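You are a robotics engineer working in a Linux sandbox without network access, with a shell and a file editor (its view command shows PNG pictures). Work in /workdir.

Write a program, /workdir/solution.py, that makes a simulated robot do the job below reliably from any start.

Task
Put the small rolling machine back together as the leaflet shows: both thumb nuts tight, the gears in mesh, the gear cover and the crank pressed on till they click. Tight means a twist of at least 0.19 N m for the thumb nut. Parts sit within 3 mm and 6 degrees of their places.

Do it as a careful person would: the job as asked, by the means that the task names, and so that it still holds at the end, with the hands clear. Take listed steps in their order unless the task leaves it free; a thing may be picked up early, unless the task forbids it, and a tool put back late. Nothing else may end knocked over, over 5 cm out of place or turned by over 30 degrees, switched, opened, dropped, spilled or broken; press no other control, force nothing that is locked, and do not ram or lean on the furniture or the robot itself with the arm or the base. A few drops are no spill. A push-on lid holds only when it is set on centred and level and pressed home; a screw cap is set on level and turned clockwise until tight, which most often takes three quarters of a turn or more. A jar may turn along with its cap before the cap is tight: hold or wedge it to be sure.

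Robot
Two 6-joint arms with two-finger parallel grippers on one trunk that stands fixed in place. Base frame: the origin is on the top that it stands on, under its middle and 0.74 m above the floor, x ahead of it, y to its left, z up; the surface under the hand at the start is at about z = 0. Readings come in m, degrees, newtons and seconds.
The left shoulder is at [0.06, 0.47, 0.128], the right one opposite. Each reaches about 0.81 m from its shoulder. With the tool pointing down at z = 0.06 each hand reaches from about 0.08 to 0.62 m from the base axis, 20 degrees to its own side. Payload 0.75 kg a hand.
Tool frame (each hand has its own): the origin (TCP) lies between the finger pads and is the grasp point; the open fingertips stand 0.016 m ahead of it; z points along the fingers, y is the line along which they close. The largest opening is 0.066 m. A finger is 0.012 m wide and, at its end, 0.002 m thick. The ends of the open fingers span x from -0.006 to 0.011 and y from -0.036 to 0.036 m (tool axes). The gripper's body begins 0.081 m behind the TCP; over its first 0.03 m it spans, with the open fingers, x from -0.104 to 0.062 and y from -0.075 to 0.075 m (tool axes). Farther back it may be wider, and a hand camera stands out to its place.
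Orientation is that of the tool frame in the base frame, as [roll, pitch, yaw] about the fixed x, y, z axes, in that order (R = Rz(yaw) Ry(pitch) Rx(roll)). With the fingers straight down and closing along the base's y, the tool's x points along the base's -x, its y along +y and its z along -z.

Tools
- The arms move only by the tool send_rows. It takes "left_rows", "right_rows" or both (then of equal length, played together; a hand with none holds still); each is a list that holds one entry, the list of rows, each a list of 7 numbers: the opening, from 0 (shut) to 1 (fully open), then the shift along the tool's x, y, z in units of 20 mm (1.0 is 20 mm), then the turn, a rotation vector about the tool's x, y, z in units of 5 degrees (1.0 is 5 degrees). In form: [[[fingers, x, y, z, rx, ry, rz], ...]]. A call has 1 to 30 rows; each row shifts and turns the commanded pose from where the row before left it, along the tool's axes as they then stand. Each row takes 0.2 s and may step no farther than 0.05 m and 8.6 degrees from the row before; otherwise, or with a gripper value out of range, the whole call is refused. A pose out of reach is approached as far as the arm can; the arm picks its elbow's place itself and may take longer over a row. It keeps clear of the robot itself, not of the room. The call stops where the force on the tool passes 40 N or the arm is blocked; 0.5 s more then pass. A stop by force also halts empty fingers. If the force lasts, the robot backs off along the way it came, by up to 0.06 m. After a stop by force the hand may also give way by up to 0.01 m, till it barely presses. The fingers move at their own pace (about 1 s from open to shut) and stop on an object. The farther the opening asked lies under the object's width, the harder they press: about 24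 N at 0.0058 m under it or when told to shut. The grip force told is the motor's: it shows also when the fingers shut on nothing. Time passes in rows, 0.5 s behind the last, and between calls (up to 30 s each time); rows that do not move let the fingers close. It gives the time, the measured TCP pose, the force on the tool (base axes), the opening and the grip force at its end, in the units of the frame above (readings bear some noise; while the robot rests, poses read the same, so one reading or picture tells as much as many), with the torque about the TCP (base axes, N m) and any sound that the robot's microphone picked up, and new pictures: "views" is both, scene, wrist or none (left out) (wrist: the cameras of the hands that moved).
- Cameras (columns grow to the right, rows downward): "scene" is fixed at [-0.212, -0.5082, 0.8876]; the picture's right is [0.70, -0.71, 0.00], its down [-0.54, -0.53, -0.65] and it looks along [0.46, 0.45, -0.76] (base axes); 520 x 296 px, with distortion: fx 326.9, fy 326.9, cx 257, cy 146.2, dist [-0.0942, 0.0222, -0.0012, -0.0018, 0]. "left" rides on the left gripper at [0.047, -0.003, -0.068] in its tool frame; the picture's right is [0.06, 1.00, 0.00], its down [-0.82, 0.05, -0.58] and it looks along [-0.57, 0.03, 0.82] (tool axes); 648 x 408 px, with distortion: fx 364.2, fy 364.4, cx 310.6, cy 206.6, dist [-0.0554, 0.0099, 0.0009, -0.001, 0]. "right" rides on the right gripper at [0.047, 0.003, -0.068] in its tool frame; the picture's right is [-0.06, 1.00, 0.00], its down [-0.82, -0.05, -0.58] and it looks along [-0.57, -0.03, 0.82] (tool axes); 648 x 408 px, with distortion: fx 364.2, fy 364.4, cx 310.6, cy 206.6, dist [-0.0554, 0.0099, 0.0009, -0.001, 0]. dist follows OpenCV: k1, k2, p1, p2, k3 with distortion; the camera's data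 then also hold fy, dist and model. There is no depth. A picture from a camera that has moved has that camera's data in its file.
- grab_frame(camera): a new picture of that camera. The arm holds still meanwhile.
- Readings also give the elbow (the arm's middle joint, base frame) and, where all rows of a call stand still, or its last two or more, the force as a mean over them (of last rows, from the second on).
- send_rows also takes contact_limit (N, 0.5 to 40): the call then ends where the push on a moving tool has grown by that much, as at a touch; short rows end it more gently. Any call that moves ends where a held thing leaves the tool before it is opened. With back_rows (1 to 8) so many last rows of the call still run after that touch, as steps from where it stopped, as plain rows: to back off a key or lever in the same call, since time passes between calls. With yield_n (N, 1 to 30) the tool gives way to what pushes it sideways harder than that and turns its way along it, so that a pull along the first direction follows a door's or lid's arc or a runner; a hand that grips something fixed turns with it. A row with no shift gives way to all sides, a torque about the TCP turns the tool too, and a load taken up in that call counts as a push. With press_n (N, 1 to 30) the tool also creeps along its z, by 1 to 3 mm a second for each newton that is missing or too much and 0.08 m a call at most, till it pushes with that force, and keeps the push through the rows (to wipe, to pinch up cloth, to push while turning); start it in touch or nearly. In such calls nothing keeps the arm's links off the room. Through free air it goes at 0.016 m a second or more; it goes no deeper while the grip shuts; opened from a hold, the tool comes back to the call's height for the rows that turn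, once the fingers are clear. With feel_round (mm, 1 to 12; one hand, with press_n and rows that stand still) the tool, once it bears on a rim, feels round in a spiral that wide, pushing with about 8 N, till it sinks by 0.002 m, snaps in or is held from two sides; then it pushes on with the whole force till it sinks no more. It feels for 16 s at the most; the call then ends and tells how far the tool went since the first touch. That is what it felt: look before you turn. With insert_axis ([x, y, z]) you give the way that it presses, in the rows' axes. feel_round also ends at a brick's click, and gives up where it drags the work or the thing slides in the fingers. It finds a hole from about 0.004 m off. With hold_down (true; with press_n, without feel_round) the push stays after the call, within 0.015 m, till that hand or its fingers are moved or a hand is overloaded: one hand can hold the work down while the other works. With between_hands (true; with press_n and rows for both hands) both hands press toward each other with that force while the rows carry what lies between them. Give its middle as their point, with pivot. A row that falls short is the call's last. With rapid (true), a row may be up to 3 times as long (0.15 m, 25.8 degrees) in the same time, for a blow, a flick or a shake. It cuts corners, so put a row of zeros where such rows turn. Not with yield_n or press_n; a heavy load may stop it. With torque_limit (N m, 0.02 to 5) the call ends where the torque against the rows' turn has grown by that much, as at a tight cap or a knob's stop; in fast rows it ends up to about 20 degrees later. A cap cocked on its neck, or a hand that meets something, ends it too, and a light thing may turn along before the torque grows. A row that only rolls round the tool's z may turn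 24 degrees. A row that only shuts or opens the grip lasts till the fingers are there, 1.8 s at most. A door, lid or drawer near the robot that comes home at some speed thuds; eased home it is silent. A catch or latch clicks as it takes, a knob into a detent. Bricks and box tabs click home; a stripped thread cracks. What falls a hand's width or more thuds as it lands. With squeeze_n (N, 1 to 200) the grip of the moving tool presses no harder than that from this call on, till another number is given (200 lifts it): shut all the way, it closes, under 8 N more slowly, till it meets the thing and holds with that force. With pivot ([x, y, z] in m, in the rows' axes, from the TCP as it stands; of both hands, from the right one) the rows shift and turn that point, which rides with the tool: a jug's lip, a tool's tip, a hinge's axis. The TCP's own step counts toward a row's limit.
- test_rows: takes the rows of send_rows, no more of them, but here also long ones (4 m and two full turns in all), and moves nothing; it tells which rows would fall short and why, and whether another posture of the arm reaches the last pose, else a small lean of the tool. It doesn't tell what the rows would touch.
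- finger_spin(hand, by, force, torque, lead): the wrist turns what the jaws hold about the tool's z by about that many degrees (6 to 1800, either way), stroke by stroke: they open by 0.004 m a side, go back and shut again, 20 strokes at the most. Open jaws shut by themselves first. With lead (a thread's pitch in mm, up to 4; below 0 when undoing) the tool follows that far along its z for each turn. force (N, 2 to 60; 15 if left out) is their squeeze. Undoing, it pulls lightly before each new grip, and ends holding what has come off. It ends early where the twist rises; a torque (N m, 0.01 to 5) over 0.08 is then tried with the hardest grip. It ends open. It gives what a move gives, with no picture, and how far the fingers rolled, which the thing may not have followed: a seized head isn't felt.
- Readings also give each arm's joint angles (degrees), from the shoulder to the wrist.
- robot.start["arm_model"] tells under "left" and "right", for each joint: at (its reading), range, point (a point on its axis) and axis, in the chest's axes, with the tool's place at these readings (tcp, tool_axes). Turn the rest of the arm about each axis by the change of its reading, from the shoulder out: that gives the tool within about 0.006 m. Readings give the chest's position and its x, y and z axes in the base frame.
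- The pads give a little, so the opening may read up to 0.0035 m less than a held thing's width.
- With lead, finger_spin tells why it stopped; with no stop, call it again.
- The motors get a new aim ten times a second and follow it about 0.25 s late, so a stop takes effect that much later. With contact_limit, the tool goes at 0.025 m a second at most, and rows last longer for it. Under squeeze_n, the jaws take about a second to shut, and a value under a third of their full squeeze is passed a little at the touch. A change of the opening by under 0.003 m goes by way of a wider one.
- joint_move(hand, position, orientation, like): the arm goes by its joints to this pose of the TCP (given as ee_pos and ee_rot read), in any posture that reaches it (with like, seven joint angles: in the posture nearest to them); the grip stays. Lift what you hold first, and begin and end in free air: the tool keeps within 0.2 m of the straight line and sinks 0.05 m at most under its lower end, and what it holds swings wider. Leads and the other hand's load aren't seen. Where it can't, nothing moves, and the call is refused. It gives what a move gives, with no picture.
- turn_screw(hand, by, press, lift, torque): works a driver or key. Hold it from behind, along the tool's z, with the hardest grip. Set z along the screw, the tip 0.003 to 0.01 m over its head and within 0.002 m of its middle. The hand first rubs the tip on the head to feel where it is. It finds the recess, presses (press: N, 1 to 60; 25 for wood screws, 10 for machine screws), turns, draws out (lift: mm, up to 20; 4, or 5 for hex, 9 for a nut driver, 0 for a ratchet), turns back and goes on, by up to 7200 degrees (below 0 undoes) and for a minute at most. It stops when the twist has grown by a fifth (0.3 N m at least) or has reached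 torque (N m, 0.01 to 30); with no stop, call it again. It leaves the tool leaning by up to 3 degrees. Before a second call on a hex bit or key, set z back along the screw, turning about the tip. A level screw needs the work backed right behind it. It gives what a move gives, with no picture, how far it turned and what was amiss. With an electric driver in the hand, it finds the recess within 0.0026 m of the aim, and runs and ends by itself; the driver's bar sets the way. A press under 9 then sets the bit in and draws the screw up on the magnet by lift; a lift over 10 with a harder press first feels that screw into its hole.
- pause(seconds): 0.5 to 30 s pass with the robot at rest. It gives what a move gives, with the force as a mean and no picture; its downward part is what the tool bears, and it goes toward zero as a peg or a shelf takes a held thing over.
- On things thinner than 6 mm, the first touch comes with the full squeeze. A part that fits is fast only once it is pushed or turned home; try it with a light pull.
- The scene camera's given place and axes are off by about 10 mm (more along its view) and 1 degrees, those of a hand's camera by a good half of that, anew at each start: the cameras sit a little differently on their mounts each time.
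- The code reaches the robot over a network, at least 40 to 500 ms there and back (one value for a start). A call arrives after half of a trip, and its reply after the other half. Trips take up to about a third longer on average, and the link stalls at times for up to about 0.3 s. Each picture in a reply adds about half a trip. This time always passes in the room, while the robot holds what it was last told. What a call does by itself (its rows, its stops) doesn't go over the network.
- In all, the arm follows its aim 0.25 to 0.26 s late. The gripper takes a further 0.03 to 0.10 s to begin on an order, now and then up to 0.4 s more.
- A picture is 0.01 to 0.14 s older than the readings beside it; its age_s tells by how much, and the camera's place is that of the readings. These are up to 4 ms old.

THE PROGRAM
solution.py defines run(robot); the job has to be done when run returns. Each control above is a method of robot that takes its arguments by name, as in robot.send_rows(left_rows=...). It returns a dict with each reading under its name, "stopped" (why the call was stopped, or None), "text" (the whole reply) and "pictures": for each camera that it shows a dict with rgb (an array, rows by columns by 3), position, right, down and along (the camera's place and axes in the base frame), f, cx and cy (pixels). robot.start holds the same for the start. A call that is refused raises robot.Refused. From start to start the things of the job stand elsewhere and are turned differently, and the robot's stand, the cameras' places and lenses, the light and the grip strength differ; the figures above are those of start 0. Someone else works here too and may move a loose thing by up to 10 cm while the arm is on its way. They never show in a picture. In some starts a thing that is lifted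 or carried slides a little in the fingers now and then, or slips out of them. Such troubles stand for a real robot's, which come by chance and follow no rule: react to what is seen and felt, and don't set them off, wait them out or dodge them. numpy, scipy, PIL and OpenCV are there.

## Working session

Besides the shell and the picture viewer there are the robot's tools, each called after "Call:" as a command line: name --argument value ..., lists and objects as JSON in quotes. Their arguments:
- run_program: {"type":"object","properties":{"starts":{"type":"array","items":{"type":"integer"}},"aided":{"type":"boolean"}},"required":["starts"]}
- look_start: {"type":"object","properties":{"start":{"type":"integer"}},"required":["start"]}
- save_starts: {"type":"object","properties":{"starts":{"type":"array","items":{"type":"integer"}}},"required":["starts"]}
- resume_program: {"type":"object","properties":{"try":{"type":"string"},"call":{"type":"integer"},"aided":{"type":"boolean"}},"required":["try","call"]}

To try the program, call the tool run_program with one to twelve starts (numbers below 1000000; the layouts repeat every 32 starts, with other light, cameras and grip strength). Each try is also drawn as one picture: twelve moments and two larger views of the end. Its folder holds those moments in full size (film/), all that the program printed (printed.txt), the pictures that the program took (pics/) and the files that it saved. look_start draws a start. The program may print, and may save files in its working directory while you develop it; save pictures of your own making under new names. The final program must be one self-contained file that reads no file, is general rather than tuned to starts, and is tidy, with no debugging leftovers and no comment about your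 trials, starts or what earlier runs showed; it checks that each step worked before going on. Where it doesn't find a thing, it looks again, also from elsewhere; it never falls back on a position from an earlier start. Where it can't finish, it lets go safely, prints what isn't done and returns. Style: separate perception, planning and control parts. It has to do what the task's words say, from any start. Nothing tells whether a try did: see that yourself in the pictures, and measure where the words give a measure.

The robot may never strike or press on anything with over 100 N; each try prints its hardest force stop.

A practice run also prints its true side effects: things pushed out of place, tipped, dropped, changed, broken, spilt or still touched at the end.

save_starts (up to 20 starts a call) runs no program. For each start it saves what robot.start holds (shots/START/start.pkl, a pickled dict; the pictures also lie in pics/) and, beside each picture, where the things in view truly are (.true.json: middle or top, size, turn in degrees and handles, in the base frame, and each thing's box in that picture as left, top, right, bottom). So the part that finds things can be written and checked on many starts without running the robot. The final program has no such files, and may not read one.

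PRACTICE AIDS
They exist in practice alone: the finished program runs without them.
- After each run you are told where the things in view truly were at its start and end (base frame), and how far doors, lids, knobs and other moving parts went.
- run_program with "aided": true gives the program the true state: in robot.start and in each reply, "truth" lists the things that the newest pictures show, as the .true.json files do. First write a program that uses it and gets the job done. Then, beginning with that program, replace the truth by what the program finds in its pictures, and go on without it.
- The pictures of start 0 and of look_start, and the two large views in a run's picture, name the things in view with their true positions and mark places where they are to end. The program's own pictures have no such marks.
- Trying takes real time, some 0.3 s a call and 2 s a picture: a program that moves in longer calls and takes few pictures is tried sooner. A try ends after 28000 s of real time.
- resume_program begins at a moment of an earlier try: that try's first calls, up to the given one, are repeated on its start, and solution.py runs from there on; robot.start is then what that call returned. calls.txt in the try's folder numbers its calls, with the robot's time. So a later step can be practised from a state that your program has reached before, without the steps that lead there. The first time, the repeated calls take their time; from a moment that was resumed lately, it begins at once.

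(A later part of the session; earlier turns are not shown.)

```bash
cd /workdir; cat src/a_base.py src/b_shapes.py src/c_kit.py
```

```text
"""Put the small rolling machine together.

The file has four parts: geometry and the models of robot and kit, perception,
planning, and control with the steps of the leaflet.  Lengths are in metres,
angles in radians, and poses are 4 x 4 matrices.
"""
import copy
import itertools
import re
from dataclasses import dataclass
from functools import cached_property, lru_cache

import cv2
import numpy as np
from scipy.spatial import cKDTree
from scipy.spatial.transform import Rotation

MM = 1e-3
DEG = np.pi / 180
X, Y, Z = np.eye(3)


class Trouble(Exception):
    """A step did not work out."""


# ---------------------------------------------------------------------------
# Geometry
# ---------------------------------------------------------------------------

def rot(vector):
    return cv2.Rodrigues(np.asarray(vector, float))[0]


def rotvec(R):
    return Rotation.from_matrix(R).as_rotvec()


def pose(R=np.eye(3), p=(0, 0, 0)):
    T = np.eye(4)
    T[:3, :3] = R
    T[:3, 3] = p
    return T


def shift(x=0.0, y=0.0, z=0.0):
    return pose(p=(x, y, z))


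def upright(p, yaw=0.0):
    return pose(rot(yaw * Z), p)


def twist(x):
    return pose(rot(x[3:6]), x[:3])


def untwist(T):
    return np.r_[T[:3, 3], rotvec(T[:3, :3])]


def inv(T):
    return pose(T[:3, :3].T, -T[:3, :3].T @ T[:3, 3])


def apply(T, points):
    return np.asarray(points) @ T[:3, :3].T + T[:3, 3]


def norm(v):
    return np.linalg.norm(v, axis=-1)


def unit(v):
    return v / (norm(v)[..., None] + 1e-12)


def wrap(angle, period=2 * np.pi):
    return (angle + period / 2) % period - period / 2


def yaw_of(T):
    return np.arctan2(T[1, 0] - T[0, 1], T[0, 0] + T[1, 1])


def lean_of(T):
    return np.arccos(np.clip(T[2, 2], -1, 1))


def yaw_to(v):
    return np.arctan2(v[1], v[0])


def blend(A, B, t):
    """The pose a fraction t of the way from A to B."""
    R = A[:3, :3] @ rot(t * rotvec(A[:3, :3].T @ B[:3, :3]))
    return pose(R, A[:3, 3] + t * (B[:3, 3] - A[:3, 3]))


def level_fit(model, seen):
    """The pose on the table that best carries points in x and y onto others."""
    a, b = (points @ [1, 1j] for points in (model, seen))
    turn = np.angle(np.vdot(a - a.mean(), b - b.mean()))
    origin = b.mean() - np.exp(1j * turn) * a.mean()
    return upright((origin.real, origin.imag, 0), turn)


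def sigmas(*values):
    """Three lengths in mm and three angles in degrees, as a twist."""
    return np.array(values, float) * np.repeat([MM, DEG], 3)


# ---------------------------------------------------------------------------
# The arm's kinematics
# ---------------------------------------------------------------------------

class Chain:
    """One arm: the pose that its joints read, and the pose that it truly has."""

    ELBOW = np.array([0.0594, 0.0, 0.3])
    FOREARM = 0.3
    HAND = 0.1995
    LOW = np.array([-150, -70, 24, -120, 12, -168]) * DEG
    HIGH = np.array([150, 66, 168, 120, 121, 168]) * DEG

    def __init__(self, side, shoulder):
        self.sign = 1 if side == "left" else -1
        self.shoulder = np.array(shoulder, float)
        self.offsets = np.zeros(6)
        self.sag = np.zeros(3)

    def links(self, q):
        """The tool's pose, and the axis of each joint with a point on it."""
        s = self.sign
        waist = rot(-s * q[0] * Z)
        upper = waist @ rot(q[1] * Y)
        fore = upper @ rot(q[2] * Y)
        roll = fore @ rot(-s * q[3] * Z)
        hand = roll @ rot(q[4] * Y) @ rot(-s * q[5] * Z)
        elbow = self.shoulder + upper @ self.ELBOW
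        wrist = elbow + self.FOREARM * fore[:, 2]
        axes = np.array([-s * Z, waist[:, 1], waist[:, 1], -s * fore[:, 2], roll[:, 1], -s * hand[:, 2]])
        points = np.array([self.shoulder, self.shoulder, elbow, wrist, wrist, wrist])
        return pose(hand, wrist + self.HAND * hand[:, 2]), axes, points

    def forward(self, q):
        return self.links(q)[0]

    def inverse(self, T):
        """Joints for a pose, elbow up and wrist bent down; None beyond the arm's length."""
        s = self.sign
        w = T[:3, 3] - self.HAND * T[:3, 2] - self.shoulder
        upper, far = norm(self.ELBOW), norm(w)
        if not 0.05 < far < upper + self.FOREARM:
            return None
        knee = np.arctan2(self.ELBOW[0], self.ELBOW[2])
        inner = np.arccos((upper ** 2 + far ** 2 - self.FOREARM ** 2) / (2 * upper * far))
        bend = np.arccos((far ** 2 - upper ** 2 - self.FOREARM ** 2) / (2 * upper * self.FOREARM))
        heading = np.arctan2(w[1], w[0])
        lift = np.arctan2(norm(w[:2]), w[2]) - inner - knee
        M = (rot(heading * Z) @ rot((lift + bend + knee) * Y)).T @ T[:3, :3]
        return np.array([-s * heading, lift, bend + knee, -s * np.arctan2(M[1, 2], M[0, 2]),
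                         np.arccos(np.clip(M[2, 2], -1, 1)), -s * np.arctan2(M[2, 1], -M[2, 0])])

    def jacobian(self, q, point=None):
        T, axes, points = self.links(q)
        point = T[:3, 3] if point is None else point
        return np.vstack([np.cross(axes, point - points).T, axes.T])

    @staticmethod
    def levers(q):
        """How far out the upper arm, the forearm and the hand point."""
        upper, fore = np.sin(q[1] + 0.2), np.sin(q[1] + q[2])
        return upper, fore, fore * np.cos(q[4]) + np.cos(q[1] + q[2]) * np.sin(q[4]) * np.cos(q[3])

    def slack(self, q, offsets=None, sag=None):
        """How far each joint truly stands from its reading."""
        slack = np.array(self.offsets if offsets is None else offsets)
        sag = self.sag if sag is None else sag
        upper, fore, hand = self.levers(q)
        slack[[1, 2, 4]] += sag * [upper + 0.6 * fore, fore - 1, hand]
        return slack

    def true_pose(self, q):
        return self.forward(q + self.slack(q))

    def joints_for(self, T):
        """The readings at which the tool truly has this pose; None if out of reach."""
        true = self.inverse(T)
        if true is None:
            return None
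        q = true - self.slack(true - self.offsets)
        return q if np.all(q > self.LOW) and np.all(q < self.HIGH) else None


# ---------------------------------------------------------------------------
# Shapes: what a thing looks like, and the room that it takes
# ---------------------------------------------------------------------------

class Shape:
    """Edges for the camera and solids for hiding and collisions; built in mm.

    An edge's sign is 1 where it is darker on its inner side, -1 where it is
    brighter there, and 0 where that depends on the background.  Turns about z
    by the period change nothing; a round thing has the period 0.
    """

    def __init__(self, name, pitch=1.5, period=2 * np.pi):
        self.name, self.pitch, self.period = name, pitch, period
        self.points, self.tangents, self.signs = np.zeros((0, 3)), np.zeros((0, 3)), np.zeros(0)
        self.flanks, self.cylinders, self.boxes = [], [], []

    def _add(self, points, tangents, sign):
        self.points = np.vstack([self.points, points * MM])
        self.tangents = np.vstack([self.tangents, tangents])
        self.signs = np.r_[self.signs, np.broadcast_to(sign, len(points))]
        return self

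    def line(self, a, b, sign=0, pitch=None):
        a, b = np.array(a, float), np.array(b, float)
        n = max(1, int(norm(b - a) / (pitch or self.pitch)) - 1)
        t = np.arange(1, n + 1)[:, None] / (n + 1)
        return self._add(a + t * (b - a), np.tile(unit(b - a), (n, 1)), sign)

    def frame(self, hx, hy, z, x=0, sign=0, pitch=None):
        corners = [(x - hx, -hy, z), (x + hx, -hy, z), (x + hx, hy, z), (x - hx, hy, z)]
        for a, b in zip(corners, corners[1:] + corners[:1]):
            self.line(a, b, sign, pitch)
        return self

    def ring(self, r, z, x=0, sign=0):
        a = np.linspace(0, 2 * np.pi, max(16, int(2 * np.pi * r / self.pitch)), endpoint=False)
        c, s = np.cos(a), np.sin(a)
        return self._add(np.c_[x + r * c, r * s, z + 0 * a], np.c_[-s, c, 0 * a], sign)

    def flank(self, r, z0, z1, x=0, pitch=None):
        """The two lines along which a cylinder stands out from its background."""
        n = max(2, int((z1 - z0) / (pitch or self.pitch)))
        self.flanks.append((x * MM, r * MM, (z0 + (np.arange(n) + 0.5) * (z1 - z0) / n) * MM))
        return self

    def cylinder(self, r, z0, z1, x=0):
        self.cylinders.append(np.array([x, r, z0, z1]) * MM)
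        return self

    def box(self, hx, hy, z0, z1, x=0, y=0):
        self.boxes.append(np.array([[x - hx, y - hy, z0], [x + hx, y + hy, z1]]) * MM)
        return self

    def join(self, other, x, z, edges=True):
        """Take in another shape that stands at x and z."""
        offset = np.array([x, 0, z]) * MM
        self.cylinders += [c + offset[[0, 1, 2, 2]] for c in other.cylinders]
        self.boxes += [b + offset for b in other.boxes]
        if edges:
            self.flanks += [(fx + offset[0], r, heights + offset[2]) for fx, r, heights in other.flanks]
            self._add((other.points + offset) / MM, other.tangents, other.signs)
        return self

    def edges(self, eye):
        """Points, tangents and signs of the edges as seen from a place in the shape's frame."""
        points, tangents, signs = [self.points], [self.tangents], [self.signs]
        for x, r, heights in self.flanks:
            to_eye = eye[:2] - [x, 0]
            if norm(to_eye) < 1.3 * r:
                continue
            for side in (-1, 1):
                a = np.arctan2(to_eye[1], to_eye[0]) + side * np.arccos(r / norm(to_eye))
                points.append(np.c_[x + r * np.cos(a) + 0 * heights, r * np.sin(a) + 0 * heights, heights])
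                tangents.append(np.tile(Z, (len(heights), 1)))
                signs.append(0 * heights)
        return np.vstack(points), np.vstack(tangents), np.concatenate(signs)

    def hides(self, points, eye, grow):
        """Which points the solids, grown by so much, hide from the eye."""
        ray = eye - points
        ray[np.abs(ray) < 1e-9] = 1e-9
        hidden = np.zeros(len(points), bool)
        for low, high in self.boxes:
            t0, t1 = (low - grow - points) / ray, (high + grow - points) / ray
            enter, leave = np.minimum(t0, t1).max(1), np.maximum(t0, t1).min(1)
            hidden |= np.maximum(enter, 0) < np.minimum(leave, 1)
        for x, r, z0, z1 in self.cylinders:
            p, d = points[:, :2] - [x, 0], ray[:, :2]
            dd = (d * d).sum(1)
            middle = -(p * d).sum(1) / dd
            half = np.sqrt(np.maximum(middle ** 2 - ((p * p).sum(1) - (r + grow) ** 2) / dd, 0))
            t0, t1 = (z0 - grow - points[:, 2]) / ray[:, 2], (z1 + grow - points[:, 2]) / ray[:, 2]
            enter = np.maximum(middle - half, np.minimum(t0, t1))
            leave = np.minimum(middle + half, np.maximum(t0, t1))
            hidden |= np.maximum(enter, 0) < np.minimum(leave, 1)
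        return hidden

    def distance(self, points):
        """How far points are from the solids; below 0 inside."""
        gaps = []
        if self.boxes:
            low, high = np.array(self.boxes).transpose(1, 0, 2)[:, :, None]
            gaps.append(np.maximum(low - points, points - high))
        for x, r, z0, z1 in self.cylinders:
            side = np.hypot(points[:, 0] - x, points[:, 1]) - r
            gaps.append(np.c_[side, np.minimum(side, 0), np.maximum(z0 - points[:, 2], points[:, 2] - z1)][None])
        gaps = np.concatenate(gaps)
        outside = np.maximum(gaps, 0)
        return (np.sqrt(np.einsum("snk,snk->sn", outside, outside)) + np.minimum(gaps.max(2), 0)).min(0)

    @cached_property
    def solid_corners(self):
        a = np.arange(24) * np.pi / 6
        drums = [np.c_[x + r * np.cos(a), r * np.sin(a), np.repeat(ends, 12)] for x, r, *ends in self.cylinders]
        return drums + [np.array(list(itertools.product(*box.T))) for box in self.boxes]

    @cached_property
    def corners(self):
        return np.vstack(self.solid_corners)

    @cached_property
    def bounds(self):
        return np.array([self.corners.min(0), self.corners.max(0)])

    @cached_property
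    def skin(self):
        """Points all over the solids."""
        def steps(a, b, pitch):
            return np.linspace(a, b, int((b - a) / pitch) + 2)
        points = []
        for low, high in self.boxes:
            pitch = max(6 * MM, norm(high - low) / 18)
            grid = np.array(list(itertools.product(*(steps(a, b, pitch) for a, b in zip(low, high)))))
            points.append(grid[np.any(np.isclose(grid, low) | np.isclose(grid, high), 1)])
        for x, r, z0, z1 in self.cylinders:
            pitch = max(6 * MM, r / 2)
            a, z = (v.ravel() for v in np.meshgrid(steps(0, 2 * np.pi, pitch / r)[1:], steps(z0, z1, pitch)))
            points += [np.c_[x + r * np.cos(a), r * np.sin(a), z], [[x, 0, z1]]]
        return np.vstack(points)


@dataclass(eq=False)
class Thing:
    shape: Shape
    pose: np.ndarray

    @property
    def middle(self):
        return apply(self.pose, self.shape.bounds.mean(0))

    @property
    def skin(self):
        return apply(self.pose, self.shape.skin)

    def distance(self, points):
        return self.shape.distance(apply(inv(self.pose), np.atleast_2d(points)))

    def hides(self, points, eye):
        return self.shape.hides(apply(inv(self.pose), points), apply(inv(self.pose), eye), 0.6 * MM)


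@lru_cache(None)
def hand_shape(gap, sweep=0):
    """The room that a hand takes with its fingers so many mm apart and opening by so many more, in the tool's frame."""
    shape = Shape("hand")
    slices = [(16, 12, -2, 9.5, 3.5), (12, 7, -4, 10.5, 5.5), (7, 0, -7, 12, 8.5), (0, -8, -10, 14, 11.5),
              (-8, -16, -13, 16, 15), (-16, -24, -16, 18, 18.5), (-24, -34, -20, 22, 23), (-34, -76, -27, 30, 27)]
    for front, back, x0, x1, thick in slices:
        inner, outer = gap / 2 + (16 - front) * 0.1, (gap + sweep) / 2 + thick
        for side in (-1, 1):
            shape.box((x1 - x0) / 2, (outer - inner) / 2, back, front, (x0 + x1) / 2, side * (outer + inner) / 2)
    rail, camera, motor = (20, 77, -102, -73), (24, 14, -98, -64, 44), (62, 33, -138, -96, -46)
    return shape.box(*rail).box(34, 55, -102, -83, -4).box(*camera).box(*motor).cylinder(42, -225, -130)


def finger_shape(opening):
    """The outlines that the fingers show to their own camera, in the tool's frame."""
    shape = Shape("fingers", 1.2)
    for side in (1, -1):
        def at(x, y, z):
            return x, side * (y + opening / MM / 2), z
        shape.line(at(-1.2, 0, 16), at(6.5, 0, 16), -side, 1.0)
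        shape.line(at(-1.2, 0, 16), at(-25.5, 6.7, -50.3), side, 2.2)
        shape.line(at(8.92, 2.13, 15), at(12.0, 8.87, -0.4), -side, 1.0)
    return shape


# The kit, in mm.  Each part has its origin in its lowest face and z up; the
# machine's frame is that of the housing, with x toward the long roller.
DECK, ROD_TOP, PLATE_SEAT = 26, 156, 136
ROD_X, SLOT_X, ROLLER_X = 54, 32, 13
STUB, BARREL_TOP = 11, 120.5
TOOTH = 36 * DEG


def housing_shape():
    shape = Shape("end housing", 2.0).frame(66, 33, DECK, pitch=4).box(66, 33, 0, DECK)
    shape.ring(6.45, DECK, ROLLER_X, 1).ring(4.4, DECK, -ROLLER_X, 1)
    for side in (-1, 1):
        shape.frame(3.4, 10.45, DECK, side * SLOT_X, 1, 3).cylinder(3, DECK, ROD_TOP, side * ROD_X)
        shape.flank(2.95, DECK + 8, 138, side * ROD_X, 5).ring(2.5, ROD_TOP, side * ROD_X)
    return shape


def roller_shape(name, length):
    shape = Shape(name, period=0).cylinder(4, 0, length - 1.5).cylinder(12.5, STUB + 0.5, BARREL_TOP - 0.5)
    shape.ring(12.05, BARREL_TOP).ring(12.5, STUB + 0.5).flank(12.5, STUB + 3, BARREL_TOP - 2, pitch=4)
    return shape.ring(2.5, length).flank(4, BARREL_TOP + 2, length - 2, pitch=2)


def wiper_shape():
    shape = Shape("blue wiper", period=np.pi).box(2.55, 10.05, 0, 120).frame(2.55, 10.05, 120).frame(2.55, 10.05, 0)
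    for x, y in itertools.product((-2.55, 2.55), (-10.05, 10.05)):
        shape.line((x, y, 0), (x, y, 120), pitch=4)
    return shape


def plate_shape():
    shape = Shape("side plate", period=np.pi).box(66, 27, 0, 6).frame(66, 27, 6, pitch=3.5)
    for side in (-1, 1):
        shape.ring(7.4, 6, side * ROLLER_X).ring(3.6, 6, side * ROD_X)
    return shape


def gear_shape():
    shape = Shape("brass gear", 1.1, TOOTH).ring(4.4, 10, sign=1).cylinder(14.5, 0, 10)
    for k, side in itertools.product(range(10), (-1, 1)):
        a, b, c = np.array([[9.7, side * 1.7, 10], [12.5, side * 1.62, 10], [15, side * 0.8, 10]]) @ rot(-k * TOOTH * Z)
        shape.line(a, b, pitch=0.9).line(b, c, pitch=0.8)
    return shape


def cover_shape():
    shape = Shape("gear cover", 1.3, np.pi).box(34, 21, 0, 26).frame(34, 21, 26, pitch=2.5)
    return shape.ring(4.8, 26, ROLLER_X, 1).ring(4.8, 26, -ROLLER_X, 1)


def crank_shape():
    shape = Shape("crank", 1.3).cylinder(8.4, 0, 18).ring(8.6, 18).flank(8.35, 2, 16)
    shape.cylinder(8.7, 4, 35, 65).ring(8.7, 34.3, 65).flank(8.85, 12, 32, 65, 2).box(32, 6.5, 0, 4, 40)
    return shape.line((9, 6.55, 4), (56, 6.55, 4), pitch=2).line((9, -6.55, 4), (56, -6.55, 4), pitch=2)


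HOUSING, WIPER, PLATE = housing_shape(), wiper_shape(), plate_shape()
GEAR, COVER, CRANK = gear_shape(), cover_shape(), crank_shape()
LONG_ROLLER, SHORT_ROLLER = roller_shape("long roller", 168), roller_shape("short roller", 152)
TUBE = Shape("spacer tube", 1.2, 0).cylinder(6.4, 0, 110).ring(6.45, 110).ring(3.64, 110, sign=1).ring(6.5, 0)
TUBE.flank(6.5, 2, 108, pitch=4)
BUSH = Shape("nylon bush", 1.3, 0).cylinder(10.4, 6.2, 14).cylinder(7, 0, 6.2).ring(10.43, 14).ring(10.43, 6.25)
BUSH.ring(4.35, 14, sign=1)
NUT = Shape("thumb nut", 1.3, 0).cylinder(12.6, 7.4, 16.6).cylinder(7, 0, 7.4).ring(12.44, 17).ring(12.74, 7.4)
NUT.ring(3.54, 17, sign=1)

# The tall parts wait in a rack, the others on the table or on a low rest.
RACKED = [(LONG_ROLLER, (-60, 35, 9)), (SHORT_ROLLER, (0, 35, 9)), (TUBE, (60, 35, 20)),
          (WIPER, (-60, -35, 6)), (WIPER, (0, -35, 6)), (TUBE, (60, -35, 20))]
LOOSE = {HOUSING: 1, PLATE: 1, COVER: 1, CRANK: 1, GEAR: 2, BUSH: 2, NUT: 2}
PLATE_REST = 12 * MM
REST = Shape("rest").box(6, 40, 0, 11, 34).box(6, 40, 0, 11, -34)
RACK = Shape("rack").box(90, 65, 0, 20).box(3, 3, 20, 40, 60, 35).box(3, 3, 20, 40, 60, -35)
MAST = Shape("mast").cylinder(48, 0, 110).cylinder(40, 110, 450, -25)
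FOOT = Shape("foot of an arm").cylinder(105, 0, 22).cylinder(65, 22, 55)
ARM_LINK = Shape("link of an arm").cylinder(55, -30, 330)
ARM_HAND = Shape("other hand").box(105, 90, -215, -60, -15).box(45, 75, -60, 25)
LEAFLET_HEIGHT, LEAFLET_LEAN = 0.265, 0.44


@dataclass(frozen=True)
class Handling:
    """How a part is gripped; lengths in mm."""
    width: float             # between the fingers
    tips: float              # height of the fingertips on the part
    turns: tuple = ()        # the tool's yaws on the part; any if none is given
    lift: float = 30         # straight up from where it waits
    pads: tuple = (1,)       # places across the pads, along the tool's x


def is_tall(shape):
    return shape.bounds[1, 2] > 0.1


HALF_TURN = (0, np.pi)
HANDLING = {
    LONG_ROLLER: Handling(25, 97), SHORT_ROLLER: Handling(25, 97), WIPER: Handling(20, 96, HALF_TURN, pads=(4, 0)),
    TUBE: Handling(12, 86, lift=36), PLATE: Handling(54, -5, HALF_TURN), BUSH: Handling(20, 7.7),
    NUT: Handling(24, 8.5), GEAR: Handling(28.5, 2.3, tuple(np.arange(10) * TOOTH)),
    COVER: Handling(42, 9, HALF_TURN), CRANK: Handling(16.8, 4, HALF_TURN),
}


@dataclass(frozen=True)
class Step:
    """Where a part goes in the machine; the heights are those of its foot, in mm."""
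    shape: Shape
    x: float
    gates: tuple             # where it has to find its way onto or into something
    seat: float              # where it ends

    @property
    def rest(self):
        """Where it comes to rest when it is set on; a nut then stands on its thread."""
        return self.seat + THREAD * (self.shape is NUT)

    @property
    def clicks(self):
        return self.shape in (COVER, CRANK)

    def place(self, yaw=0.0):
        """The part's pose in the machine when it has been set on."""
        return upright((self.x * MM, 0, self.rest * MM), yaw)

    @property
    def rise(self):
        """From there up to where it is free of the machine, in m."""
        return (max(self.gates[0], LONG_TOP * (self.shape is COVER)) + 8 - self.rest) * MM


LONG_TOP, SHORT_TOP, ROD_LEDGE, PLATE_TOP, GEAR_TOP, THREAD = 183, 167, 140, 142, 160, 7
STEPS = [
    Step(LONG_ROLLER, ROLLER_X, (DECK,), DECK - STUB), Step(SHORT_ROLLER, -ROLLER_X, (DECK,), DECK - STUB),
    Step(WIPER, SLOT_X, (DECK,), 14), Step(WIPER, -SLOT_X, (DECK,), 14),
    Step(TUBE, ROD_X, (ROD_TOP, ROD_LEDGE), DECK), Step(TUBE, -ROD_X, (ROD_TOP, ROD_LEDGE), DECK),
    Step(PLATE, 0, (LONG_TOP, SHORT_TOP, ROD_TOP, ROD_LEDGE), PLATE_SEAT),
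    Step(BUSH, ROLLER_X, (LONG_TOP, PLATE_TOP), PLATE_SEAT), Step(BUSH, -ROLLER_X, (SHORT_TOP, PLATE_TOP), PLATE_SEAT),
    Step(NUT, ROD_X, (ROD_TOP,), PLATE_TOP), Step(NUT, -ROD_X, (ROD_TOP,), PLATE_TOP),
    Step(GEAR, ROLLER_X, (LONG_TOP,), 150), Step(GEAR, -ROLLER_X, (SHORT_TOP, GEAR_TOP), 150),
    Step(COVER, 0, (GEAR_TOP,), PLATE_TOP), Step(CRANK, ROLLER_X, (LONG_TOP,), 168),
]


@lru_cache(None)
def machine_shape(done, without=None):
    """The machine after so many steps, if need be without the part of one of them."""
    shape = Shape("machine").join(HOUSING, 0, 0, done < 7)
    for step in STEPS[:done]:
        if step is not without:
            shape.join(step.shape, step.x, step.seat, done >= 7 and step.shape not in (GEAR, WIPER, TUBE))
    for side in (-1, 1):
        shape.flank(2.9, 143, ROD_TOP - 1, side * ROD_X, 2)
        if done >= 7:
            shape.ring(2.5, ROD_TOP, side * ROD_X)
    return shape
```

```bash
cd /workdir; cat src/d_vision.py src/f_bench.py
```

```text
# ---------------------------------------------------------------------------
# Perception: fitting a shape to a picture
# ---------------------------------------------------------------------------

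LINEAR = ((np.arange(256) / 255) ** 2.2).astype(np.float32)


def sample(image, pixels):
    pixels = np.ascontiguousarray(pixels, np.float32)
    return cv2.remap(image, pixels, None, cv2.INTER_LINEAR, borderMode=cv2.BORDER_REPLICATE)


def edge_channels(gx, gy, weight):
    """Edge directions from colour gradients: two channels regardless of sign, two with it."""
    def total(image):
        return image[..., 0] + image[..., 1] + image[..., 2]
    xx, yy = total(gx * gx), total(gy * gy)
    plain, signed = weight / (xx + yy + 20.0 ** 2), weight / np.sqrt(3 * (xx + yy + 40.0 ** 2))
    return np.dstack([(xx - yy) * plain, 2 * total(gx * gy) * plain, total(gx) * signed, total(gy) * signed])


class Picture:
    """A picture in linear light with its lens, and where the camera stood."""

    def __init__(self, data):
        self.rgb = np.asarray(data["rgb"], np.uint8)
        light = cv2.GaussianBlur(LINEAR[self.rgb], (0, 0), 0.6)
        self.light = light * np.float32(0.25 / max(np.percentile(light[::4, ::4, 1], 65), 0.01))
        self.size = np.array(self.rgb.shape[1::-1])
        self.focal = np.array([data["f"], data.get("fy", data["f"])])
        self.centre = np.array([data["cx"], data["cy"]])
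        self.lens = np.array(data.get("dist", np.zeros(5)), float)
        u, _, v = np.linalg.svd(np.c_[data["right"], data["down"], data["along"]])
        self.pose = pose(u @ v, data["position"])
        self.free = np.zeros(self.rgb.shape[:2], np.float32)
        self.free[3:-3, 3:-3] = 1
        self.joints = None

    def project(self, points):
        """Pixels of points in the camera's frame."""
        depth = np.maximum(points[..., 2], 0.004)
        x, y = points[..., 0] / depth, points[..., 1] / depth
        r = np.minimum(x * x + y * y, 2)
        k1, k2, p1, p2, k3 = self.lens
        bent = np.stack([x * k + 2 * p1 * x * y + p2 * (r + 2 * x * x),
                         y * k + 2 * p2 * x * y + p1 * (r + 2 * y * y)], -1)
        return bent * self.focal + self.centre

    def pixels(self, points):
        """Pixels of points in the base frame."""
        return self.project(apply(inv(self.pose), points))

    def shows(self, points):
        local = apply(inv(self.pose), np.atleast_2d(points))
        return (sample(self.free, self.project(local)[None])[0] > 0.99) & (local[:, 2] > 0.5 * norm(local))

    def mask_fingers(self, mount, opening):
        outline = np.array([[30, 70, -36], [30, 14, -36], [15.9, 17.4, -20], [8.9, 2.1, 15.5], [8.7, 0, 16],
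                            [-1.2, 0, 16], [-25.5, 6.7, -50.3]]) * MM + opening / 2 * Y
        covered = np.zeros(self.free.shape, np.uint8)
        for side in (1, -1):
            pixels = self.project(apply(inv(mount), outline * [1, side, 1]))
            border = self.centre[0] + side * 2000
            polygon = np.vstack([pixels, [[pixels[-1, 0], 900], [border, 900], [border, pixels[0, 1]]]])
            cv2.fillPoly(covered, [np.clip(polygon, -3000, 3000).astype(np.int32)], 1)
        self.free[cv2.dilate(covered, np.ones((7, 7), np.uint8)) > 0] = 0

    @cached_property
    def colours(self):
        """Where the picture shows bare wood, blue and black."""
        red, green, blue = cv2.split(cv2.GaussianBlur(self.light, (0, 0), 1.0) + 1e-3)
        red, blue = np.log(red / green), np.log(blue / green)
        masks = {"wood": (blue > -1.7) & (blue < -0.4) & (red > -0.25) & (red < 0.5) & (green > 0.03),
                 "blue": (blue > 0.45) & (blue - red > 1.0), "black": (green < 0.07) & (blue > -0.7) & (blue < 0.45)}
        return {name: mask & (self.free > 0) for name, mask in masks.items()}

    def colour_at(self, colour, points):
        """For a sheet of points: 1 where they look like this, and 1 where they are in view."""
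        local = apply(inv(self.pose), points).astype(np.float32)
        pixels, ahead = self.project(local), local[..., 2] > 0.5 * norm(local)
        return sample(np.float32(self.colours[colour]), pixels) * ahead, sample(self.free, pixels) * ahead

    @lru_cache(6)
    def edge_map(self, blur):
        if blur:
            return cv2.GaussianBlur(self.edge_map(0), (0, 0), blur) * np.float32(np.hypot(1, blur / 1.5))
        tone = np.sqrt(self.light) * 255
        return edge_channels(cv2.Sobel(tone, -1, 1, 0) / 4, cv2.Sobel(tone, -1, 0, 1) / 4, self.free)

    def find_edges(self, pixels, normals, signs, reach):
        """How far along its normal each pixel is from the likeliest edge, and that edge's strength."""
        half = np.ceil(reach.max()) + 2
        steps = np.arange(-half - 1, half + 1.1, 0.5)
        along = normals[:, ::-1] * [1, -1]
        line = pixels[:, None] + steps[None, :, None] * normals[:, None]
        light = sum(sample(self.light, line + k * along[:, None]) for k in (-1, 0, 1)) / 3
        tone = np.sqrt(light) * 255
        change, steps = tone[:, 4:] - tone[:, :-4], steps[2:-2]
        strength = norm(change) * (change.sum(2) * signs[:, None] >= 0)
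        peaks = np.zeros_like(strength)
        peaks[:, 1:-1] = strength[:, 1:-1] * (strength[:, 1:-1] >= np.maximum(strength[:, :-2], strength[:, 2:]))
        liking = np.minimum(peaks, 50 + 0.1 * peaks) * np.exp(-(steps / reach[:, None]) ** 2)
        liking *= np.abs(steps) <= reach[:, None] + 0.25
        rows, best = np.arange(len(pixels)), liking.argmax(1)
        slope = norm(light[:, 4:] - light[:, :-4])
        near = np.clip(best[:, None] + np.arange(-2, 3), 1, len(steps) - 2)
        top = near[rows, slope[rows[:, None], near].argmax(1)]
        a, b, c = slope[rows, top - 1], slope[rows, top], slope[rows, top + 1]
        offset = steps[top] + 0.5 * np.clip(0.5 * (a - c) / np.minimum(a - 2 * b + c, -1e-9), -1, 1)
        return offset, peaks[rows, best] * (liking[rows, best] > 0)


@dataclass
class Fit:
    pose: np.ndarray        # of the thing, in the base frame
    information: np.ndarray  # what the edges tell of a twist in the thing's frame
    spread: np.ndarray      # root of the twist's covariance afterwards
    support: float          # share of the edge points in view that lie on an edge
    count: int              # edge points in view
    evidence: float = 0.0   # length of outline that lies on an edge, less the length that does not


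def spread_about(pivot, *values):
    """Root of a twist's covariance: so many mm along, and degrees about, axes through a pivot."""
    T = pivot if np.ndim(pivot) == 2 else pose(p=pivot)
    R, p = T[:3, :3], T[:3, 3]
    return np.block([[R, np.cross(p, R.T).T], [np.zeros((3, 3)), R]]) * sigmas(*values)


def visible_edges(picture, shape, T, others):
    eye = picture.pose[:3, 3]
    own_eye = apply(inv(T), eye)
    points, tangents, signs = shape.edges(own_eye)
    seen = ~shape.hides(points, own_eye, -0.35 * MM)
    for other in others:
        seen &= ~other.hides(apply(T, points), eye)
    return points[seen], tangents[seen], signs[seen]


def linearise(picture, T, points, tangents):
    """Pixels, edge normals, and how a twist of the thing moves each pixel along its normal."""
    to_camera = inv(picture.pose) @ T
    pixels = picture.project(apply(to_camera, points))
    moves = np.stack([picture.project(apply(to_camera, points + 1e-5 * e)) - pixels for e in (X, Y, Z)], 1) / 1e-5
    along = unit(np.einsum("nk,nkc->nc", tangents, moves))
    normals = along[:, ::-1] * [-1, 1]
    slopes = np.einsum("nkc,nc->nk", moves, normals)
    return pixels, normals, np.hstack([slopes, np.cross(points, slopes)])


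def search(picture, shape, T, spread, others):
    """The best pose within the spread, by annealing a cloud of poses on the edge map."""
    rng = np.random.default_rng(0)
    points, tangents, signs = visible_edges(picture, shape, T, others)
    near = norm((picture.pixels(apply(T, points)) - picture.centre) / picture.size) < 0.8
    chosen = rng.permutation(np.flatnonzero(near))[:220]
    if len(chosen) < 8:
        return np.zeros(spread.shape[1])
    points, tangents, signs = points[chosen], tangents[chosen], signs[chosen]
    _, normals, J = linearise(picture, T, points, tangents)
    J = J @ spread
    wobble = np.sqrt(np.mean((J * J).sum(1)))
    if wobble < 0.7:
        return np.zeros(spread.shape[1])
    nx, ny = normals.T
    plain = signs == 0
    wanted = np.c_[(nx * nx - ny * ny) * plain, 2 * nx * ny * plain, nx * signs, ny * signs].astype(np.float32)
    to_camera = inv(picture.pose) @ T

    def scores(cloud, blur):
        twists = cloud @ spread.T
        R = (to_camera[:3, :3] @ Rotation.from_rotvec(twists[:, 3:]).as_matrix()).astype(np.float32)
        moved = points.astype(np.float32) @ R.transpose(0, 2, 1)
        moved += apply(to_camera, twists[:, :3])[:, None].astype(np.float32)
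        found = np.einsum("snc,nc->sn", sample(picture.edge_map(blur), picture.project(moved)), wanted)
        return np.minimum(found, 0.9).mean(1) - 0.003 * (cloud * cloud).sum(1)

    blurs = [b for b in (8, 4, 2) if b < wobble / 2] + [1, 1]
    cloud = rng.normal(size=(3000 if wobble > 4 else 800, spread.shape[1])) * 1.2
    cloud[0] = 0
    for blur in blurs:
        root = np.linalg.cholesky(np.linalg.inv(np.eye(J.shape[1]) + J.T @ J / len(J) / (0.6 * blur) ** 2))
        for keep in (40, 15):
            elite = cloud[np.argsort(-scores(cloud, blur))[:keep]]
            cloud = np.vstack([elite, np.repeat(elite, 400 // keep, 0)])
            cloud[keep:] += rng.normal(size=cloud[keep:].shape) @ root.T * rng.uniform(0.2, 1, (len(cloud) - keep, 1))
    return cloud[np.argmax(scores(cloud, 1))]


def locate(picture, shape, guess, spread, others=()):
    """Fit a shape to a picture, from a guess of its pose and the spread of that guess."""
    k = spread.shape[1]
    z = search(picture, shape, guess, spread, others)
    for reach in (3.0, 2.0, 1.5, 1.5):
        T = guess @ twist(spread @ z)
        points, tangents, signs = visible_edges(picture, shape, T, others)
        seen = picture.shows(apply(T, points)) if len(points) else np.zeros(0, bool)
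        if seen.sum() < 8:
            return Fit(guess, np.zeros((6, 6)), spread, 0.0, int(seen.sum()))
        pixels, normals, J = linearise(picture, T, points[seen], tangents[seen])
        offset, strength = picture.find_edges(pixels, normals, signs[seen], np.full(len(pixels), reach))
        share = np.clip(cKDTree(pixels).query(pixels, 2)[0][:, 1] / 1.5, 0.05, 1)
        trust = share * strength ** 2 / (strength ** 2 + 14.0 ** 2) / 0.45 ** 2
        A, step = J @ spread, np.zeros(k)
        for _ in range(5):
            miss = offset - A @ step
            weight = trust / (1 + (miss / (0.35 * reach)) ** 2) ** 2
            H = A.T @ (A * weight[:, None]) + np.eye(k)
            step = np.linalg.solve(H, A.T @ (weight * offset) - z)
        z = z + step
    hits = (np.abs(miss) < 0.9) * np.minimum(strength / 16, 1)
    after = spread @ np.linalg.cholesky(np.linalg.inv(H))
    return Fit(guess @ twist(spread @ z), J.T @ (J * weight[:, None]), after, share @ hits / share.sum(), len(pixels),
               share @ (1.5 * hits - 0.5))


def track(picture, shape, guess, tight, wide, others=()):
    """Fit a shape that has most likely stayed where it was, but may have moved."""
    best = locate(picture, shape, guess, tight, others)
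    for _ in range(3):
        moved = locate(picture, shape, best.pose, wide, others)
        if moved.evidence < best.evidence + 0.08 * abs(best.evidence) + 3:
            break
        best = moved
    return best


def doubt_left(picture, thing, spread, point, others):
    """How far sideways a point of a thing would still be in doubt after a fit, and from how many edge points."""
    points, tangents, _ = visible_edges(picture, thing.shape, thing.pose, others)
    seen = picture.shows(apply(thing.pose, points)) if len(points) else []
    if np.sum(seen) >= 8:
        A = linearise(picture, thing.pose, points[seen], tangents[seen])[2] @ spread / 1.5
        spread = spread @ np.linalg.cholesky(np.linalg.inv(A.T @ A + np.eye(A.shape[1])))
    return np.linalg.norm((spread[:3].T + np.cross(spread[3:].T, point))[:, :2]), np.sum(seen)


# ---------------------------------------------------------------------------
# Perception: calibrating a hand's camera and its arm
# ---------------------------------------------------------------------------

def fit_mount(shots, mount):
    """How the camera sits on the hand, from (picture, opening) pairs that show the fingers."""
    tool = inv(mount)
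    spread = spread_about(mount, 5, 5, 7, 0.5, 0.5, 0.5)
    support = []
    for picture, opening in shots:
        picture.pose = np.eye(4)
        fit = locate(picture, finger_shape(opening), tool, spread)
        support.append(fit.support)
        if fit.support > 0.7:
            tool, spread = fit.pose, fit.spread
    if max(support) <= 0.7:
        raise Trouble("the hand's camera does not show its fingers")
    return inv(tool)


class Calibration:
    """Joint offsets, sag and camera mount of an arm, from views of one thing on the table."""

    PRIOR = np.r_[np.array([1.5, 0.35, 0.35, 3, 3, 4, 0.2, 0.2, 0.3]) * DEG,
                  sigmas(0.5, 0.15, 0.4, 0.1, 0.3, 0.2), sigmas(30, 30, 0.3, 0.02, 0.02, 10)]
    SCATTER = np.diag(sigmas(0.25, 0.25, 0.25, 0.06, 0.06, 0.06) ** 2)

    def __init__(self, chain, mount, landmark):
        self.chain, self.first_mount, self.first_landmark = chain, mount, landmark
        self.x = np.r_[chain.offsets, chain.sag, np.zeros(12)]
        self.root = np.diag(self.PRIOR)
        self.views = []

    def mount(self, x=None):
        return twist((self.x if x is None else x)[9:15]) @ self.first_mount

    def landmark(self, x=None):
        return self.first_landmark @ twist((self.x if x is None else x)[15:])

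    def seen_from(self, q, x):
        return inv(self.chain.forward(q + self.chain.slack(q, x[:6], x[6:9])) @ self.mount(x)) @ self.landmark(x)

    def miss(self, q, seen, x):
        D = inv(seen) @ self.seen_from(q, x)
        return np.r_[D[:3, 3], rotvec(D[:3, :3])]

    def slopes(self, q, seen):
        here = self.miss(q, seen, self.x)
        return np.array([self.miss(q, seen, self.x + e) - here for e in 1e-6 * np.eye(len(self.x))]).T / 1e-6

    def spread(self, q):
        """How far off the landmark may appear from these joints."""
        A = self.slopes(q, self.seen_from(q, self.x)) @ self.root
        return np.linalg.cholesky(2 * A @ A.T + 9 * self.SCATTER)

    def add(self, q, seen, information):
        covariance = np.linalg.inv(information + np.eye(6)) + self.SCATTER
        self.views.append((q, seen, np.linalg.inv(np.linalg.cholesky(covariance))))
        for _ in range(4):
            H, b = np.diag(self.PRIOR ** -2), self.x / self.PRIOR ** 2
            for joints, found, whiten in self.views:
                r, A = whiten @ self.miss(joints, found, self.x), whiten @ self.slopes(joints, found)
                weight = 1 / (1 + r @ r / 30) if len(self.views) > 3 else 1
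                H, b = H + weight * A.T @ A, b + weight * A.T @ r
            self.x = self.x - np.linalg.solve(H, b)
        self.root = np.linalg.cholesky(np.linalg.inv(H))
        self.chain.offsets, self.chain.sag = self.x[:6], self.x[6:9]


class Bench:
    """What is known of the table and the things on it."""

    FOG = 0.185

    def __init__(self, shoulders):
        self.fixtures = [Thing(MAST, np.eye(4))] + [Thing(FOOT, shift(x, y)) for x, y, _ in shoulders]
        self.parts, self.machine, self.rack = [], None, None
        self.table = TableMap()
        self.floor = self.FOG
        self.read_map()

    def read_map(self):
        self.table.clear(self.things())
        self.wall, self.clutter = self.table.wall(), self.table.obstacles()

    def things(self, *skip):
        return [thing for thing in self.fixtures + self.parts + [self.machine, self.rack] if thing and thing not in skip]

    def near(self, thing):
        """The things that may hide this one."""
        return [other for other in self.things(thing) if other.distance(thing.middle) < 0.15]

    def points(self, *skip):
        return np.vstack([self.clutter] + [thing.skin for thing in self.things(*skip)])
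```

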